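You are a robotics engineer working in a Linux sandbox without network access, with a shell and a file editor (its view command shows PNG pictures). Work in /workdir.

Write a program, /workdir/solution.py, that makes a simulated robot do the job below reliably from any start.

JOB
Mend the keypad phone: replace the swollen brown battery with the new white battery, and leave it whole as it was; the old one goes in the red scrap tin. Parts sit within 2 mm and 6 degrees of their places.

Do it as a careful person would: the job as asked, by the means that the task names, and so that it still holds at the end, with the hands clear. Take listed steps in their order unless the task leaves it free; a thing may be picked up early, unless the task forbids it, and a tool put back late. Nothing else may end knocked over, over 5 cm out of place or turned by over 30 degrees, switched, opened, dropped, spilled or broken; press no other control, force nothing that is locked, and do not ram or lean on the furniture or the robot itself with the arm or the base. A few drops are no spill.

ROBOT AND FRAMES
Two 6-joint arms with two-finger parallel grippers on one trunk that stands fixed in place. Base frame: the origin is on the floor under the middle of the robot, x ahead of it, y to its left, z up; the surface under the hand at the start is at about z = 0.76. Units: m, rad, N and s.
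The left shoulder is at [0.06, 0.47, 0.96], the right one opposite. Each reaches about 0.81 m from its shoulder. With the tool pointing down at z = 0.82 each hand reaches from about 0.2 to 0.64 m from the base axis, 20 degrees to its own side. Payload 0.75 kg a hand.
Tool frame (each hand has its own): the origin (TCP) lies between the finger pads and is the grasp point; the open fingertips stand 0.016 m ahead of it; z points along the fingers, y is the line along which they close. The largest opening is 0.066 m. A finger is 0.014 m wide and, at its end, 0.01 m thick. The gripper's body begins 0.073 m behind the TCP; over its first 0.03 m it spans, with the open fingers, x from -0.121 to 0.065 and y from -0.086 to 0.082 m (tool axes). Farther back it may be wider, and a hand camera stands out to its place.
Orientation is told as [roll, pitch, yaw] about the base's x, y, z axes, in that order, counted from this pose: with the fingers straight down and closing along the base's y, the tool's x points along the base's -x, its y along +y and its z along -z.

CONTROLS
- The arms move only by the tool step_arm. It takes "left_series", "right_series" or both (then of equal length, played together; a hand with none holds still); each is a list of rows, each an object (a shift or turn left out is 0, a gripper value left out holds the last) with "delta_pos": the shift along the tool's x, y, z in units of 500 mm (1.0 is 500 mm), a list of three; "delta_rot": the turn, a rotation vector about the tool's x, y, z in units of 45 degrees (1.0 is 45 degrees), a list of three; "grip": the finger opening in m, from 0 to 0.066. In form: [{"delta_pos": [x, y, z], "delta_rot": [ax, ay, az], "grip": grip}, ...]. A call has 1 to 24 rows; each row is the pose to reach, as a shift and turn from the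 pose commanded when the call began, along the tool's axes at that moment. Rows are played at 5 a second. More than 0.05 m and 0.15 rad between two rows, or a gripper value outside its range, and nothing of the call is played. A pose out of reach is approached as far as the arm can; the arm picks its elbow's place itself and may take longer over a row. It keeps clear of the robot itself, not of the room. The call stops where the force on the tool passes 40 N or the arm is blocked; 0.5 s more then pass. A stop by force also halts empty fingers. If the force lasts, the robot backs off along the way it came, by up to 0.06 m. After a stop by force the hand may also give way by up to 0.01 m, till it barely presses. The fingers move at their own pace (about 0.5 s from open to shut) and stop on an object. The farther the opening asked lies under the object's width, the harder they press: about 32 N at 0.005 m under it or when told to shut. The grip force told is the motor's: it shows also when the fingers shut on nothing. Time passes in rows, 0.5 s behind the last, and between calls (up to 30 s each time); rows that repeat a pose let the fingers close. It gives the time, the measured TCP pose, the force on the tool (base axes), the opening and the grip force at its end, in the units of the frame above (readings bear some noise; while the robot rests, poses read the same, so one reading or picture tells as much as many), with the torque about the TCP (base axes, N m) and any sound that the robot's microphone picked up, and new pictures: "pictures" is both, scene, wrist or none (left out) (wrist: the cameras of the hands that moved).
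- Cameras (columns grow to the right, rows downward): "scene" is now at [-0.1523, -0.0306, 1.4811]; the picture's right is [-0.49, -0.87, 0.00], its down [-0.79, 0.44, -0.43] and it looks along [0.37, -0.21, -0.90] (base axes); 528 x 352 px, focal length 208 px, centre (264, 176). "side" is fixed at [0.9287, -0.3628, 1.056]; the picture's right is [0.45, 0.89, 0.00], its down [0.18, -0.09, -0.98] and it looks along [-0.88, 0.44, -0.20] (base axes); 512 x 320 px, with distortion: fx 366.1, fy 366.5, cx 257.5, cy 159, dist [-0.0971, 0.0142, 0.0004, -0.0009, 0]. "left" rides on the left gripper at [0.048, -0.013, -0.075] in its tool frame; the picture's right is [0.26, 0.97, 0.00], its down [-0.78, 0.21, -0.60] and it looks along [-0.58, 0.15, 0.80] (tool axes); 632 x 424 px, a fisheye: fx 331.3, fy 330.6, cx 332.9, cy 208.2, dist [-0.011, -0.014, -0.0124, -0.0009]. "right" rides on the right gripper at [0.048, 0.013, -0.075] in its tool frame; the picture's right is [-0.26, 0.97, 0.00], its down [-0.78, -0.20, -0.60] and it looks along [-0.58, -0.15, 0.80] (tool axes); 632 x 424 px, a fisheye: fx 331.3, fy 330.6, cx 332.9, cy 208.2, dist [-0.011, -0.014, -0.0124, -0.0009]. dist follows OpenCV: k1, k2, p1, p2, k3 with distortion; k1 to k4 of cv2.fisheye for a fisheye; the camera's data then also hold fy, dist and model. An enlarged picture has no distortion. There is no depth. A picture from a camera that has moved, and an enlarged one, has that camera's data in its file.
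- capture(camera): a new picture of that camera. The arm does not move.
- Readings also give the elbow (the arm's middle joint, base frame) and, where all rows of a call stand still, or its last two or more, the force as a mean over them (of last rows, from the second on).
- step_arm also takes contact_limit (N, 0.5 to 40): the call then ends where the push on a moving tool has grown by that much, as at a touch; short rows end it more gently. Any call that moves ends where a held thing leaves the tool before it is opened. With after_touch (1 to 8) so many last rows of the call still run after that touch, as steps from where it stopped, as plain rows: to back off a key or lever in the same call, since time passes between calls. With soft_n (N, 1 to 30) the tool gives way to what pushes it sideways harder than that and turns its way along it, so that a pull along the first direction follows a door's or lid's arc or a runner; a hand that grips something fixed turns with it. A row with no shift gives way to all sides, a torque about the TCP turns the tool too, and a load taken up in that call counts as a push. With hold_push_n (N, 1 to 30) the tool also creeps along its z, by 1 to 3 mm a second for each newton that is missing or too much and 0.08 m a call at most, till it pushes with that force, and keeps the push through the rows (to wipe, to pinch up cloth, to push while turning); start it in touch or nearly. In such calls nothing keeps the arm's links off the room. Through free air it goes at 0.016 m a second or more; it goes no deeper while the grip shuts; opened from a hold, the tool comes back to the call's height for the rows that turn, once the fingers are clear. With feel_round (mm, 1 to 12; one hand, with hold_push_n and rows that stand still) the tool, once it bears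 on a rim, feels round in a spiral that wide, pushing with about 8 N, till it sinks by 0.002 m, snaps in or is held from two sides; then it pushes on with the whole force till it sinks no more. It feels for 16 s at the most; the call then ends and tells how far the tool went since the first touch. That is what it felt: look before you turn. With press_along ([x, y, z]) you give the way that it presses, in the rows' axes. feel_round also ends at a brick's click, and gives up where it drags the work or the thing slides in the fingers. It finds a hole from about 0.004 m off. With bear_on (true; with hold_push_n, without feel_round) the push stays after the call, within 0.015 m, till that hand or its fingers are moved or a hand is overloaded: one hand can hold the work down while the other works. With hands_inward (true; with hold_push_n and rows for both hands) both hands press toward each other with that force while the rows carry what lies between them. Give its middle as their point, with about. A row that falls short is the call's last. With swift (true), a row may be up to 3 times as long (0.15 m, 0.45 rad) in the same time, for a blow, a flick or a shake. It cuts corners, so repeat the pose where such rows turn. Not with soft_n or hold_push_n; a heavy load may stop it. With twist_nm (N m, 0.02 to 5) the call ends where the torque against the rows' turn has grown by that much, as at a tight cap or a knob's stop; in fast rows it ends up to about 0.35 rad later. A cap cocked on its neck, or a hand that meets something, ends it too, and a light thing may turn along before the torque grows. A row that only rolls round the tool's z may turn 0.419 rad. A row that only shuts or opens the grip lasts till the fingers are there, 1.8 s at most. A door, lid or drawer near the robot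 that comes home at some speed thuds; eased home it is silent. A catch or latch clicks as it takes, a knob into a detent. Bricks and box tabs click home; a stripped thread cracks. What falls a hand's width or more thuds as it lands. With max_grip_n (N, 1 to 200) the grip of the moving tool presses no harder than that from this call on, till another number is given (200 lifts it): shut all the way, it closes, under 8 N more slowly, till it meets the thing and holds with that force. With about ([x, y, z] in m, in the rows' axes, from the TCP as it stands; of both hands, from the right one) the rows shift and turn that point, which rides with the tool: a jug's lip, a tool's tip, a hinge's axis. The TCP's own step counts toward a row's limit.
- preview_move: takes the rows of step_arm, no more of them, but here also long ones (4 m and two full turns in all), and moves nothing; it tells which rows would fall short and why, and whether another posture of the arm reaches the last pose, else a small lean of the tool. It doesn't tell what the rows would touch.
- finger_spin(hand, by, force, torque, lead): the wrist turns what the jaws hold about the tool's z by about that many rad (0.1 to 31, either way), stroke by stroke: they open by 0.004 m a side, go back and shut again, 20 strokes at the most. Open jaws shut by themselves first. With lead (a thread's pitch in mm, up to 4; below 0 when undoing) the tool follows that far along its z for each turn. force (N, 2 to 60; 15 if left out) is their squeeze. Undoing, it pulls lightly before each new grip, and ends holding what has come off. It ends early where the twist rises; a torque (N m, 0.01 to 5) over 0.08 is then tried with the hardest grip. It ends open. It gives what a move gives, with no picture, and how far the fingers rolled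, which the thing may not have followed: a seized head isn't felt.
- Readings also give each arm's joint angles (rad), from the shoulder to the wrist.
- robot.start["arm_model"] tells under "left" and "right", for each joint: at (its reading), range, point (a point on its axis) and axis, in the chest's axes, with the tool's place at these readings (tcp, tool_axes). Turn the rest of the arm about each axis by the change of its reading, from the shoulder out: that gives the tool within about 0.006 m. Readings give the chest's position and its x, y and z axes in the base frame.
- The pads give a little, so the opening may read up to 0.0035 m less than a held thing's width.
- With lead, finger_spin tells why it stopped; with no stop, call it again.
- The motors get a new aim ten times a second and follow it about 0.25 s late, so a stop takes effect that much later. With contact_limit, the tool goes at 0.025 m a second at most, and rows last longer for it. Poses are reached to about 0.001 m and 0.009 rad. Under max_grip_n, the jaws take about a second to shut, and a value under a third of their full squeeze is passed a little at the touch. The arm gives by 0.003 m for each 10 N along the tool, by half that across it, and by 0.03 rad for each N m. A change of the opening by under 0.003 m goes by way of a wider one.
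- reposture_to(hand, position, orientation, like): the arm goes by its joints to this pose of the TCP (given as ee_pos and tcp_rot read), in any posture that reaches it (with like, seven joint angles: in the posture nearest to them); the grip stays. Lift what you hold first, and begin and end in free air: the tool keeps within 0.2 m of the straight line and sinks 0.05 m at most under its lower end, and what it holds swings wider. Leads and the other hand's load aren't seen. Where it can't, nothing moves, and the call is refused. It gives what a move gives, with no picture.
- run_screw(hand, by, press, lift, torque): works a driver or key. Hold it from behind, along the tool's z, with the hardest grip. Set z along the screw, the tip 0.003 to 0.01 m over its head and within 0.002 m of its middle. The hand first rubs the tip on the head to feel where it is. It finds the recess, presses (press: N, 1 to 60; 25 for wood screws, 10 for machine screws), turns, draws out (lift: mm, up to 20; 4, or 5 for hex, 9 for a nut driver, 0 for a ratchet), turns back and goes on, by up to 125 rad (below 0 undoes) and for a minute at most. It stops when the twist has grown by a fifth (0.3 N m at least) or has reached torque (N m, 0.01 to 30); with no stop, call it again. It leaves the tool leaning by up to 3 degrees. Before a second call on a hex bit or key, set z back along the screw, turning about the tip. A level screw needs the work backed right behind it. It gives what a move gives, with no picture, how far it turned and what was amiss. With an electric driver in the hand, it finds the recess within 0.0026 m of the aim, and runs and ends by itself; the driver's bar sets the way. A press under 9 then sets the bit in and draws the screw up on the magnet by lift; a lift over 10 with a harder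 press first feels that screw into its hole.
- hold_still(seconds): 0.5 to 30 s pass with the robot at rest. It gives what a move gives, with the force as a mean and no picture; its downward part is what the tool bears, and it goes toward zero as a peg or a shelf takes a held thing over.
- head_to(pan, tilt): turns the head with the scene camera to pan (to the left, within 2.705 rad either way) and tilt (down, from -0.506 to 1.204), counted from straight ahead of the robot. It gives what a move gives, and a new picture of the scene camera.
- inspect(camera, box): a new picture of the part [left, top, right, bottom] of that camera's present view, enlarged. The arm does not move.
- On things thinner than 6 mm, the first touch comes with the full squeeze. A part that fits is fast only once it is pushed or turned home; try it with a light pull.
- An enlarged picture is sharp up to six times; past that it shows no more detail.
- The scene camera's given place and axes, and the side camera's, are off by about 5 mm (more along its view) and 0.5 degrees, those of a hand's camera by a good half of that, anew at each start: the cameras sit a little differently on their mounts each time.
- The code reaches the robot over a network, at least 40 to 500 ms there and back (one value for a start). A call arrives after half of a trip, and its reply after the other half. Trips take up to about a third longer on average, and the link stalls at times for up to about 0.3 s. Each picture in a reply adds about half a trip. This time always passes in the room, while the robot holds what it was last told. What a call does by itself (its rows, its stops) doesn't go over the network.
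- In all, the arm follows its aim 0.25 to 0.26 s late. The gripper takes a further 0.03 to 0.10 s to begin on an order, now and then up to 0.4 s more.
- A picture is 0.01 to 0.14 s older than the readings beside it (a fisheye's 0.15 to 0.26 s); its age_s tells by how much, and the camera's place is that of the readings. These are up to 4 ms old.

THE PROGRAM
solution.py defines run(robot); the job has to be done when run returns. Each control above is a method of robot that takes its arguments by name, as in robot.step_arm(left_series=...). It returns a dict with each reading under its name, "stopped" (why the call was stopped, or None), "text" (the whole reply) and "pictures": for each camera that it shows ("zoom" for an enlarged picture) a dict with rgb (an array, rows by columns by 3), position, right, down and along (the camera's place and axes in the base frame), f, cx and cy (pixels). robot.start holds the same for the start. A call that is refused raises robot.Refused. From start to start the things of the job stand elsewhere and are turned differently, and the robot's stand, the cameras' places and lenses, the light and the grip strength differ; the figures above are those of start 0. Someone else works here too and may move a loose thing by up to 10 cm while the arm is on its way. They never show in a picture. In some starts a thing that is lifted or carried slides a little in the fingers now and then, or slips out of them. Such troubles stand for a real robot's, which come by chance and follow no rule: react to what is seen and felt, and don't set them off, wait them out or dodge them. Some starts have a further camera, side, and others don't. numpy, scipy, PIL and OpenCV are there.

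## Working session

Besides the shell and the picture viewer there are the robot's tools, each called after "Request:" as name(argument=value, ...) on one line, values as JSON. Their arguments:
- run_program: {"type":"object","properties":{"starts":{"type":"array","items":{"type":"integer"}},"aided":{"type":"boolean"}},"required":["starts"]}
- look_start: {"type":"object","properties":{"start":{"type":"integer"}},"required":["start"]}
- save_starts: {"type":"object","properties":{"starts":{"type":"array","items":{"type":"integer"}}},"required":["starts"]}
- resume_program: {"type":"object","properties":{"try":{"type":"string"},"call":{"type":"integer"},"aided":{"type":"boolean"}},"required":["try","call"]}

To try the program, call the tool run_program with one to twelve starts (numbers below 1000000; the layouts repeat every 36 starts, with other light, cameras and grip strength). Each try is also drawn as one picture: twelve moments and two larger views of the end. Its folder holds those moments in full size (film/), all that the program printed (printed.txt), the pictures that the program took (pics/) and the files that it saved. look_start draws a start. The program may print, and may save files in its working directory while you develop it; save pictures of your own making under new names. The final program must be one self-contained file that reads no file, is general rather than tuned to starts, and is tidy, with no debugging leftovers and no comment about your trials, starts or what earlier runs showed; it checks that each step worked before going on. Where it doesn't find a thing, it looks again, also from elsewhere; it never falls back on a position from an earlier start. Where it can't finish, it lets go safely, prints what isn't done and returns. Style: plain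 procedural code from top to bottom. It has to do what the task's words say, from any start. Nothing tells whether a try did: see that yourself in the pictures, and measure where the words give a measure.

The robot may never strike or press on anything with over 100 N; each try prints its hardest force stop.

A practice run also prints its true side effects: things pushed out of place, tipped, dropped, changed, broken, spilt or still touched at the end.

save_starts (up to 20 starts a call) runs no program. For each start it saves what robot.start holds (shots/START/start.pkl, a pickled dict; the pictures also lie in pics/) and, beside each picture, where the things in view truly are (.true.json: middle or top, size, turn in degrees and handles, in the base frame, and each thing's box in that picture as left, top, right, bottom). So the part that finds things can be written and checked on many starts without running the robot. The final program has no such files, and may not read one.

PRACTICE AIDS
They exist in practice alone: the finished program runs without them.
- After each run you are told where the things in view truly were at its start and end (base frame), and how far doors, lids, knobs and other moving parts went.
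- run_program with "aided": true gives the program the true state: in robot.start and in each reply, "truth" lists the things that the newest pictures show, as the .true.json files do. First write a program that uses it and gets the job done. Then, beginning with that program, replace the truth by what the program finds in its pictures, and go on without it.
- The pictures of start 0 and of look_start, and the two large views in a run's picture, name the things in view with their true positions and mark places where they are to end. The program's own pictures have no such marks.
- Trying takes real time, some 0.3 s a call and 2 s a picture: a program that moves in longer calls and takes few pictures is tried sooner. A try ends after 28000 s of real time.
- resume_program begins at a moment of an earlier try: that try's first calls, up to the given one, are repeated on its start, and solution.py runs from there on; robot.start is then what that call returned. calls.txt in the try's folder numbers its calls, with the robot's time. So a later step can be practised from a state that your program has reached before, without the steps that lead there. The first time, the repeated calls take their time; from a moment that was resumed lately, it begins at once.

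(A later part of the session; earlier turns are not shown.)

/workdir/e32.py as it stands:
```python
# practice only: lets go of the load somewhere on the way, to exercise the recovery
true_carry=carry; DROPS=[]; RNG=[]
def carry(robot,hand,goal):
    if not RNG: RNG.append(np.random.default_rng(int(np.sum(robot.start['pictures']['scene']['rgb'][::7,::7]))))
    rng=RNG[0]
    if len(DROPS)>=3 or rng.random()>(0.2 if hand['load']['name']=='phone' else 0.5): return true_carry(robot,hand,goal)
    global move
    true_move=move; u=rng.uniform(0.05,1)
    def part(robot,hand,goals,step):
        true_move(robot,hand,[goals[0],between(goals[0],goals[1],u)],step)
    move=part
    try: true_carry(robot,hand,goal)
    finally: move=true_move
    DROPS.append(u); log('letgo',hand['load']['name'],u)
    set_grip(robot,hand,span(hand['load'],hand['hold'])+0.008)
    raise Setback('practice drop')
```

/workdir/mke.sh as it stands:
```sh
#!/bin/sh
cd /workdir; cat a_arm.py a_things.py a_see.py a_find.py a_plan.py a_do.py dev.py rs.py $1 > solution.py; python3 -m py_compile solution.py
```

```bash
cd /workdir && cat a_do.py; cat dev.py sm.sh ev.py
```

```text
# ---------------------------------------------------------------- handling things

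def tool_for(hand, T, place, height=0):
    """The tool's pose that puts the load, or the empty tool, at this height over a place given in the frame T."""
    return T @ raised(place, height) @ inv(hand['held'])


def come_over(robot, hand, thing, T, hold, place=np.eye(4), grip=WIDE):
    """Brings the empty hand over a place on a thing, and gives the thing's pose as that hand sees it."""
    hand['hold'] = hold
    move(robot, hand, raised(T @ place @ hold, HOVER), 0.035, grip)
    find_camera(robot, hand)
    found = look(robot, hand, thing, T, rough=True)
    hand['offset'] = frame(np.clip(found[:3, 3] - T[:3, 3], [-0.02, -0.02, -0.008], [0.02, 0.02, 0.008]))
    return found


def close_in(robot, hand, thing, T, place, stages, grip=None):
    """Lowers the hand toward a place on a thing, and looks again after each stage: a height, or several in a row."""
    for heights in stages:
        goals = np.array([tool_for(hand, T, place, height) for height in np.atleast_1d(heights)])
        if leeway(hand, joints_for(hand, goals)).min() < 0:
            raise Setback(f"the {thing['name']} is too far off for the {hand['name']} arm")
        move(robot, hand, goals, 0.006, grip, learn=True)
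        if not near(hand['pose'], goals[-1], 0.013):
            raise Setback(f"the {hand['name']} hand is held up over the {thing['name']}")
        T = look(robot, hand, thing, T)
        log('   close', hand['name'], heights, gap(tool_for(hand, T, place, np.atleast_1d(heights)[-1]) @ frame(TIP), hand['pose'] @ frame(TIP)) * [1000, 1000, 1000, 57, 57, 57])  #D
    return T


def take(robot, hand, thing, spot, base, T, place=np.eye(4)):
    """Grips a thing that has this place on a base at T, or is that base. Gives up where the fingers are blocked."""
    hold, short = hand['hold'], 0
    for stages in [[0.028, 0.014, 0]] + [[(0.016, 0)]] * 5:
        T = close_in(robot, hand, base, T, place @ hold, stages, span(thing, hold) + SLACK)
        miss = gap(T @ place @ hold @ frame(TIP), hand['pose'] @ frame(TIP))
        short = short + miss[2] if miss[2] > 0.0011 else 0
        if (abs(miss[2]) < 0.0011 and np.hypot(*miss[:2]) < 0.0025) or short > 0.0075:
            break
    if abs(miss[2]) > min(0.0045, thing['depth'] - 0.0018):
        raise Setback(f"the fingers do not get down to the {thing['name']}")
    set_grip(robot, hand, span(thing, hold) - 0.012, max_grip_n=thing['squeeze'])
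    if not has_hold(hand, thing):
        raise Setback(f"the fingers missed the {thing['name']}")
    hand.update(load=thing, held=inv(hold), spot=spot)
    return T


def check_load(robot, hand):
    """Looks at what was lifted, and makes sure that the phone has not come along with its cover."""
    if hand['load'] is not COVER:
        peer(robot, hand)
        return
    pic = peer(robot, hand, apply(hand['pose'] @ hand['held'], corners(WHOLE)))
    if track(pic, head_edges, hand['pose'] @ hand['held'], (0.002, 0.02))[1] > 0.8:
        hand['spot'] = None
        raise Setback('the phone hangs on its cover')


def lift(robot, hand):
    move(robot, hand, raised(hand['pose'], 0.02), 0.003)
    check_load(robot, hand)


def pick_up(robot, hand, thing, T, hold, spot):
    found = come_over(robot, hand, thing, T, hold)
    turned = frame(T[:3, 3], found[:3, :3])
    if abs(swing(T, found)) > 0.4 or (not near(T, found, 1, 0.15) and hold_strain(hand, thing, turned, hold) > UNFIT):
        raise Setback(f"the {thing['name']} lies otherwise than it seemed")
    if thing['loose']:
        MISSED.append(thing)
    take(robot, hand, thing, spot, thing, found)
    MISSED.clear()
    lift(robot, hand)


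def height_over_table(hand, tool):
    """How high the load's lowest corner is with the tool at this pose."""
    return apply(tool @ hand['held'], corners(hand['load']))[:, 2].min() - TABLE - hand['offset'][2, 3]


def carry(robot, hand, goal):
    """Takes the load over its goal, low but clear of the phone and the tin."""
    ends = hand['pose'], goal @ hand['hold']
    way = apply(inv(hand['offset'] @ PLACES['tin']), np.linspace(*((end @ hand['held'])[:3, 3] for end in ends), 30))
    to_tin = np.linalg.norm(np.maximum(np.abs(way[:, :2]) - TIN['box'][1:3], 0), axis=1).min()
    height = 0.042 if to_tin < np.linalg.norm(corners(hand['load']), axis=1).max() + 0.012 else 0.028
    move(robot, hand, [raised(end, height - height_over_table(hand, end)) for end in ends], 0.02)


def release(robot, hand):
    thing = hand['load']
    PLACES[thing['name']] = hand['pose'] @ hand['held']
    hand.update(load=None, held=np.eye(4))
    set_grip(robot, hand, span(thing, hand['hold']) + SLACK)


def lower(robot, hand):
    """Lowers the load till the soft arm is held up by what bears it, eases off and lets go."""
    landed = raised(hand['pose'], -height_over_table(hand, hand['pose']))
    try:
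        for depth in (0.008, 0.014, 0.02):
            move(robot, hand, raised(landed, -depth), 0.004)
            log('   lag', depth, 1000 * (hand['pose'][2, 3] - landed[2, 3] + depth), LOG[-1][2][hand['name'] + '_contact_force'])  #D
            if hand['pose'][2, 3] - landed[2, 3] + depth > 0.006:
                break
        move(robot, hand, hand['pose'])
    finally:
        release(robot, hand)


def lay_down(robot, hand):
    """Lays the load on its spot or, if the way there has failed before, where it is."""
    spot, hand['spot'] = hand['spot'], None
    if spot is not None:
        carry(robot, hand, hand['offset'] @ spot)
    lower(robot, hand)


def clear_hands(robot):
    """Lays down what a hand still holds, and parks both, an empty one first."""
    for hand in sorted(HANDS.values(), key=lambda hand: hand['load'] is not None):
        if hand['load'] and has_hold(hand, hand['load']):
            lay_down(robot, hand)
        elif hand['load']:
            release(robot, hand)
        park(robot, hand)


def put_aside(robot, view, thing, T, goal):
    """Lays a thing on a free spot from which it can be taken to its goal."""
    clear_hands(robot)
    hand, hold, spot, _ = plan_carry(view, thing, T, goal[None], direct=False)
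    pick_up(robot, hand, thing, T, hold, spot)
    lay_down(robot, hand)


def touch(robot, hand, thing, T):
    """Sets the shut fingertips on the middle of a thing. Gives its pose, and the tool's in its frame."""
    tips = touching([0, 0, 0], hand['hold'][:3, :3] @ DOWN)
    set_grip(robot, hand, 0)
    T = close_in(robot, hand, thing, T, tips, [(0.04, 0.026), 0.013])
    move(robot, hand, T @ tips, 0.004)
    return T, tips


def drag(robot, view, thing):
    """Slides a part that the fingers cannot get round to where they have more room."""
    T = find_part(robot, view, thing)
    hand, hold, goal = plan_drag(view, thing, T)
    log('   plan drag', hand['name'], hd(hold), mm(T), mm(goal))  #D
    found, tips = touch(robot, hand, thing, come_over(robot, hand, thing, T, hold))
    press(robot, hand, found @ tips, 8)
    press(robot, hand, hand['offset'] @ goal @ tips, 8, rows=16)
    PLACES[thing['name']] = goal


def seat(robot, hand, form, phone, place):
    """Lines the load up just over its place on the phone, sets it in and lets go. Each push allows for past drift."""
    carry(robot, hand, phone @ place)
    peer(robot, hand)
    pushes, drift = 0, np.zeros(3)
    for k in range(14):
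        phone = close_in(robot, hand, form, phone, place, [(CLEAR + 0.014, CLEAR)])
        miss = gap(phone @ raised(place, CLEAR), hand['pose'] @ hand['held'])
        if np.hypot(*miss[:2]) < 0.0012 + 0.0002 * k and abs(miss[2]) < 0.002 and pushes < 6:
            allowance = np.clip(0.5 * drift, -0.003, 0.003)
            move(robot, hand, frame(-allowance) @ tool_for(hand, phone, place, -0.0015), 0.0025)
            phone = look(robot, hand, form, phone)
            log('   seated', mm(inv(phone @ place) @ hand['pose'] @ hand['held']))  #D
            if 'snap' in HEARD[-1] or near(hand['pose'] @ hand['held'], phone @ place, 0.0025, 0.05):
                release(robot, hand)
                return
            pushes, drift = pushes + 1, drift + gap(phone @ place, hand['pose'] @ hand['held'])[:3]
    raise Setback(f"the {hand['load']['name']} does not go into its place")


def install(robot, view, thing, T, form, phone, place):
    """Takes a loose part to its place on the phone or, if it cannot go there at once, to a spot from which it can."""
    hand, hold, spot, goal = plan_carry(view, thing, T, (phone @ place)[None], direct=not lies_on(phone, thing, T))
    if goal is None:
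        pick_up(robot, hand, thing, T, hold, spot)
        lay_down(robot, hand)
    else:
        # The part will hide some of the phone, so the empty hand sights it first.
        phone = come_over(robot, hand, form, phone, hold, place)
        pick_up(robot, hand, thing, T, hold, spot)
        seat(robot, hand, form, phone, place)


def sight(robot, thing, phone):
    """Brings the best placed hand over the phone. Gives it, and a thing's pose there as it is seen or else expected."""
    hand, hold = best_way(NEW, phone)
    try:
        return hand, come_over(robot, hand, thing, phone, hold)
    except Setback:
        return hand, phone


def is_closed(robot, hand, phone, slack):
    return sits(robot, hand, phone, head_edges, cover_edges, np.eye(4), slack)


# ---------------------------------------------------------------- the job
# A step is called with a fresh view of the bench. It does the next piece of work, or tells that none is left.

def pull_cover(robot, view, T, worker, hold, holder, lean):
    """One hand holds the phone down by its head while the other pulls the cover off."""
    spot = plan_stop(view, COVER, T, [(0, worker, hold)], T[None])[3]
    log('   worker', worker['name'], hd(hold), 'holder', mm(lean @ frame(R=DOWN))[3:], 'spot', spot is not None and mm(spot)[[0, 1, 5]])  #D
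    pinned = come_over(robot, holder, WHOLE, T, lean)
    pinned = close_in(robot, holder, WHOLE, pinned, lean, [0.028, 0.013], grip=0)
    move(robot, worker, raised(T @ hold, HOVER) @ frame([0, 0, -0.06]), 0.035)
    found = come_over(robot, worker, WHOLE, T, hold, grip=span(COVER, hold) + SLACK)
    found = take(robot, worker, COVER, spot, WHOLE, found)
    PLACES.setdefault('home', T)
    pinned = look(robot, holder, WHOLE, pinned)
    move(robot, holder, pinned @ lean, 0.003)
    press(robot, holder, pinned @ lean, 20, rows=6)
    move(robot, worker, found @ frame([0, 0, 0.012]) @ hold, 0.0015)
    move(robot, worker, found @ frame([-0.012, 0, 0.022]) @ hold, 0.004)
    press(robot, holder, pinned @ lean, 0)
    park(robot, holder)
    check_load(robot, worker)
    lay_down(robot, worker)


def unlatch(robot, view, phone):
    """Pulls the cover off or, if that is much easier elsewhere, first moves the phone there."""
    cost, *plan = plan_opening(phone[None], 0)
    shifted, *shift = plan_shift(view, phone) if cost > 0.9 else (UNFIT,)
    log('   plan opening', cost, 'shift', shifted, *[mm(s)[[0, 1, 5]] for s in shift[2:]])  #D
    if shifted + 0.3 < cost:
        hand, hold, spot = shift
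        pick_up(robot, hand, WHOLE, phone, hold, spot)
        PLACES.setdefault('home', phone)
        lay_down(robot, hand)
    elif plan:
        pull_cover(robot, view, *plan)
    else:
        raise Setback('the phone is out of reach')


def open_phone(robot, view):
    form, phone = find(robot, view, [WHOLE, WITH_OLD], 0.55)
    if form is WITH_OLD or 'cover' in PLACES or any(hand['failed'] for hand in HANDS.values()):
        PLACES.setdefault('cover', phone)
        cover = find_part(robot, view, COVER)
        if form is WITH_OLD and not lies_on(phone, COVER, cover):
            return True
        if form is WITH_OLD or not is_closed(robot, *sight(robot, COVER, phone), 0.002):
            put_aside(robot, view, COVER, cover, phone)
            return False
        clear_hands(robot)
    unlatch(robot, view, phone)
    return False


def take_to_tin(robot, view, battery, T):
    """Takes the old battery to the tin or, if it cannot go there at once, to a spot from which it can."""
    tin = PLACES['tin']
    goals = np.vstack([tin @ level(YAWS, [x, 0, -0.0185]) for x in (-0.012, 0, 0.012)])
    hand, hold, spot, goal = plan_carry(view, battery, T, goals)
    if battery['name'] in PLACES:
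        pick_up(robot, hand, battery, T, hold, spot)
    else:
        # Not yet touched, it is in its bay, and the phone's edges tell its place best.
        phone = come_over(robot, hand, WITH_OLD, T @ inv(BAY), hold, BAY)
        take(robot, hand, battery, spot, WITH_OLD, phone, BAY)
        lift(robot, hand)
    if goal is None:
        lay_down(robot, hand)
    else:
        carry(robot, hand, hand['offset'] @ goal)
        found = look(robot, hand, TIN, hand['offset'] @ tin, rough=True)
        close_in(robot, hand, TIN, found, inv(tin) @ goal, [0.025])
        lower(robot, hand)


def scrap_loose_battery(robot, view):
    if is_scrapped(view):
        return True
    take_to_tin(robot, view, OLD, find_part(robot, view, OLD))
    return False


def scrap_old_battery(robot, view):
    form, phone = find(robot, view, [WITH_OLD, EMPTY], 0.65)
    if form is EMPTY:
        return scrap_loose_battery(robot, view)
    take_to_tin(robot, view, *find_in_bay(OLD, phone))
    return False


def fit_new_battery(robot, view):
    form, phone = find(robot, view, [EMPTY, WITH_NEW], 0.72)
    battery, in_bay = find_in_bay(NEW, phone)
    if form is WITH_NEW:
        hand, found = sight(robot, dict(WITH_NEW, edges=open_edges), phone)
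        if sits(robot, hand, found, open_edges, face_edges, BAY, 0.0016):
            return True
        clear_hands(robot)
    T = find_part(robot, view, NEW)
    if form is WITH_NEW and near(T, in_bay, 0.02):
        put_aside(robot, view, battery, in_bay, phone @ BAY)
    else:
        install(robot, view, NEW, T, EMPTY, phone, BAY)
    return False


def press_cover(robot, hand, phone):
    """Presses the cover home. Tells whether it is flush, and has snapped in or had the hardest press."""
    for force in (10, 17, 24):
        phone, tips = touch(robot, hand, WHOLE, phone)
        press(robot, hand, phone @ tips, force)
        log('   press', force, tip_in(hand, phone), LOG[-1][2][hand['name'] + '_contact_force'])  #D
        move(robot, hand, raised(phone @ tips, 0.025), 0.005)
        sounds = ' '.join(HEARD)
        if is_closed(robot, hand, phone, 0.0015) and (sounds.rfind('snap') > sounds.rfind('pop') or force > 20):
            return True
    return False


def put_phone_back(robot, view, phone):
    home = PLACES.get('home', phone)
    if near(phone, home, 0.025, 0.25):
        return True
    clear_hands(robot)
    hand, hold, spot, goal = plan_carry(view, WHOLE, phone, home[None])
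    pick_up(robot, hand, WHOLE, phone, hold, spot if goal is None else goal)
    lay_down(robot, hand)
    return False


def close_phone(robot, view):
    form, phone = find(robot, view, [WITH_NEW, WHOLE], 0.55)
    cover = find_part(robot, view, COVER)
    if form is WITH_NEW:
        install(robot, view, COVER, cover, WITH_NEW, phone, frame([-0.0009, 0, 0]))  # just short of the head
        return False
    hand, found = sight(robot, COVER, phone)
    if is_closed(robot, hand, found, 0.003):
        return press_cover(robot, hand, found) and put_phone_back(robot, view, phone)
    clear_hands(robot)
    put_aside(robot, view, COVER, find_part(robot, view, COVER), phone)
    return False


STEPS = [(open_phone, 'taking the cover off'),
         (scrap_old_battery, 'putting the old battery in the tin'),
         (fit_new_battery, 'fitting the new battery'),
         (close_phone, 'leaving the phone closed and in its place'),
         (scrap_loose_battery, 'making sure that the old battery is still in the tin')]


def carry_out(robot, step):
    """Works at a step till it is seen to be done, and tells whether it is."""
    for hand in HANDS.values():
        hand['failed'] = []
    MISSED.clear()
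    for _ in range(24):
        log(step.__name__, 'call', len(LOG) - 1)  #D
        try:
            clear_hands(robot)
            view = survey(robot)
            if len(MISSED) > 1:
                drag(robot, view, MISSED.pop())
            elif step(robot, view):
                return True
        except (Setback, robot.Refused) as setback:
            log('SETBACK', setback)  #D
            print(f'Setback: {setback}')
            for hand in HANDS.values():
                hand['bias'] = np.zeros(6)
                if not hand['parked']:
                    hand['failed'].append(hand['hold'])
    return False


def run(robot):
    set_up(robot)
    left = list(STEPS)
    while left and carry_out(robot, left[0][0]):
        left.pop(0)
    for _ in range(4):
        try:
            clear_hands(robot)
            break
        except (Setback, robot.Refused) as setback:
            print(f'Setback: {setback}')
    print('Not done: ' + ', '.join(words for _, words in left) if left else 'The phone is mended.')


import pickle, atexit
np.set_printoptions(suppress=True, linewidth=200, precision=2)
LOG=[]; SEEN=[]; VIEWS=[]; MOVES=[]
OUT=open('out.txt','a') if 'NOOUT' not in globals() else None
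def log(*a): print(*[round(float(v),3) if isinstance(v,(float,np.floating)) else v for v in a],file=OUT,flush=True)
def pack(pic): return dict({k:v for k,v in pic.items() if k not in('colours','free','rgb')},png=cv2.imencode('.png',pic['rgb'])[1])
def unpack(pic): return dict(pic,rgb=cv2.imdecode(pic['png'],1))
class Rec:
    def __init__(s,robot): s.r=robot; s.start=robot.start; s.Refused=robot.Refused; LOG.append(('start',{},robot.start,{})); s.truth={t['name']:t for t in robot.start.get('truth',[])}
    def __getattr__(s,n):
        f=getattr(s.r,n)
        def g(**k):
            c={h:{a:(b['name'] if a=='load' and b else b) for a,b in v.items()} for h,v in HANDS.items()}
            o=f(**k); LOG.append((n,k,dict(o,pictures={a:pack(b) for a,b in o.get('pictures',{}).items() if k.get('camera')=='scene' or n=='head_to'}),c))
            s.truth.update({t['name']:t for t in o.get('truth',[])})
            x=extra(o)
            if x and n not in('inspect','capture','head_to'): log('   call',len(LOG)-1,n,x[:250])
            if k.get('camera')=='scene':
                for t in o.get('truth',[]):
                    if t['name'] in('black keypad phone','teal battery cover','new white battery','swollen brown battery','red scrap tin'): log('      truth',t['name'],t['centre'],(t['yaw']+270)%360-180,t['tilt'])
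            return o
        return g
KEEP=('clock','left_','right_','chest','head pan','left joints allow','right joints allow')
def extra(r): return ' | '.join(l for l in r['text'].split('\n') if not l.startswith(KEEP))
def true_frame(robot,name,z):
    t=robot.truth[name]; return frame([*t['centre'][:2],z],turn([0,0,np.radians(t['yaw']+90)]))
def mm(T): return np.r_[T[:3,3]*1000,np.degrees(turn_of(T[:3,:3]))]
def tip_in(hand,T): return mm(inv(T)@hand['pose']@frame(TIP,DOWN))
def draw(pic,edges,T,k=1,im=None):
    if im is None: im=cv2.resize(pic['rgb'],None,fx=k,fy=k,interpolation=cv2.INTER_CUBIC)
    L=inv(pic['place'])@T; E=edges(inv(L)[:3,3]); u=pixels(pic,apply(L,E[:,:3])); uv=(u+0.5)*k-0.5
    f,n,s=edge_steps(pic,L,E,2); ok=(np.abs(((u-f)*n).sum(1))<1)&(s>0.024); fr=sample(pic['free'],u[None])[0]>0.99
    for p,o,v in zip(uv,ok,fr):
        if np.abs(p).max()<5000: cv2.circle(im,(int(round(p[0]*16)),int(round(p[1]*16))),22,((0,255,0) if o else (255,0,0)) if v else (0,0,255),-1,cv2.LINE_AA,4)
    return im
def model_name(thing): return next((k for k in('COVER','NEW','OLD','TIN','EMPTY','WITH_OLD','WITH_NEW','WHOLE') if globals()[k] is thing),'other')
def seen(pic,edges,guess,T,share):
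    if OUT is None: return
    name={'cover_edges':'COVER','battery_edges':'BATT','tin_edges':'TIN','empty_edges':'EMPTY','loaded_edges':'LOADED','whole_edges':'WHOLE'}.get(edges.__name__,edges.__name__)
    n=len(SEEN); SEEN.append(dict(pic=pack(pic),free=np.packbits(pic['free']>0.5),name=name,guess=guess,T=T,share=share,call=len(LOG)-1))
    log('   seen',n,'call',len(LOG)-1,name,float(share),'d',mm(inv(guess)@T))
    cv2.imwrite('seen%03d.jpg'%n,draw(pic,edges,T)[...,::-1],[1,88])
def dump():
    pickle.dump(LOG,open('log.pkl','wb')); pickle.dump(SEEN,open('seen.pkl','wb')); pickle.dump(VIEWS,open('views.pkl','wb')); pickle.dump(MOVES,open('moves.pkl','wb'))
def hd(hold):
    R=hold[:3,:3]@DOWN; f=R[1,1]<0; x=apply(hold,TIP[None])[0,0]; return '%s%+.2f'%('E' if abs(R[1,1])<0.5 else 'F' if f else 'n',np.arcsin(-R[2,0]))+('' if abs(x)<1e-4 else '@%.0f'%(1000*x))
if 'run' in globals():
    job=run
    def run(robot):
        try: job(Rec(robot))
        finally: dump()
#!/bin/sh
# one-line story of each run
for r in "$@"; do echo "== $r"; grep "^[a-zS]\|heard\|plan \|left the tool\|force on" runs/$r/out.txt | grep -v "^eye\|call .* stopped in" | sed 's/  */ /g; s/step_arm //g; s/ call / /; s/\[[^]]*\]//g; s/^ plan / /; s/open_phone/OPEN/; s/scrap_old_battery/SCRAP/; s/fit_new_battery/FIT/; s/close_phone/CLOSE/; s/heard: //; s/ battery//; s/right /R/g; s/left /L/g' | cut -c1-90 | head -60 | awk '{printf "%s;", $0} END {print ""}'; done
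import pickle,sys,numpy as np,glob,os
np.set_printoptions(suppress=True,precision=1)
for f in sys.argv[1:]:
    L=pickle.load(open(f'runs/{f}/log.pkl','rb')); T={}; T0={}; snd=[]; F=0
    for n,k,o,c in L:
        for t in o.get('truth',[]): T[t['name']]=t; T0.setdefault(t['name'],t)
        if o.get('heard'): snd.append(str(o['heard']))
        for h in('left','right'):
            if h+'_contact_force' in o: F=max(F,np.linalg.norm(o[h+'_contact_force']))
    p=T['black keypad phone']; a=np.radians(p['yaw']+90); R=np.array([[np.cos(a),np.sin(a)],[-np.sin(a),np.cos(a)]])
    def rel(n,x0,z0):
        t=T[n]; d=(np.array(t['centre'])-p['centre'])*1000; return '%s y%d t%d'%(np.r_[R@d[:2]-[x0,0],d[2]-z0],(t['yaw']-p['yaw']+180)%360-180,t['tilt'])
    def mv(n): return '%.0fmm/%d'%(np.linalg.norm(np.subtract(T[n]['centre'],T0[n]['centre']))*1000,(T[n]['yaw']-T0[n]['yaw']+180)%360-180)
    print(f,'bat',rel('new white battery',-19.9,2),'cov',rel('teal battery cover',-18.7,4),'old %.0f'%(1000*np.linalg.norm(np.subtract(T['swollen brown battery']['centre'],T['red scrap tin']['centre'])[:2])),'ph',mv('black keypad phone'),'tin',mv('red scrap tin'),'rest',mv('battery rest'),'F%.0f'%F,''.join(s[0] for s in snd),len(L))
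```

```bash
cd /workdir && ./mke.sh e32.py
```

```text
(no output)
```

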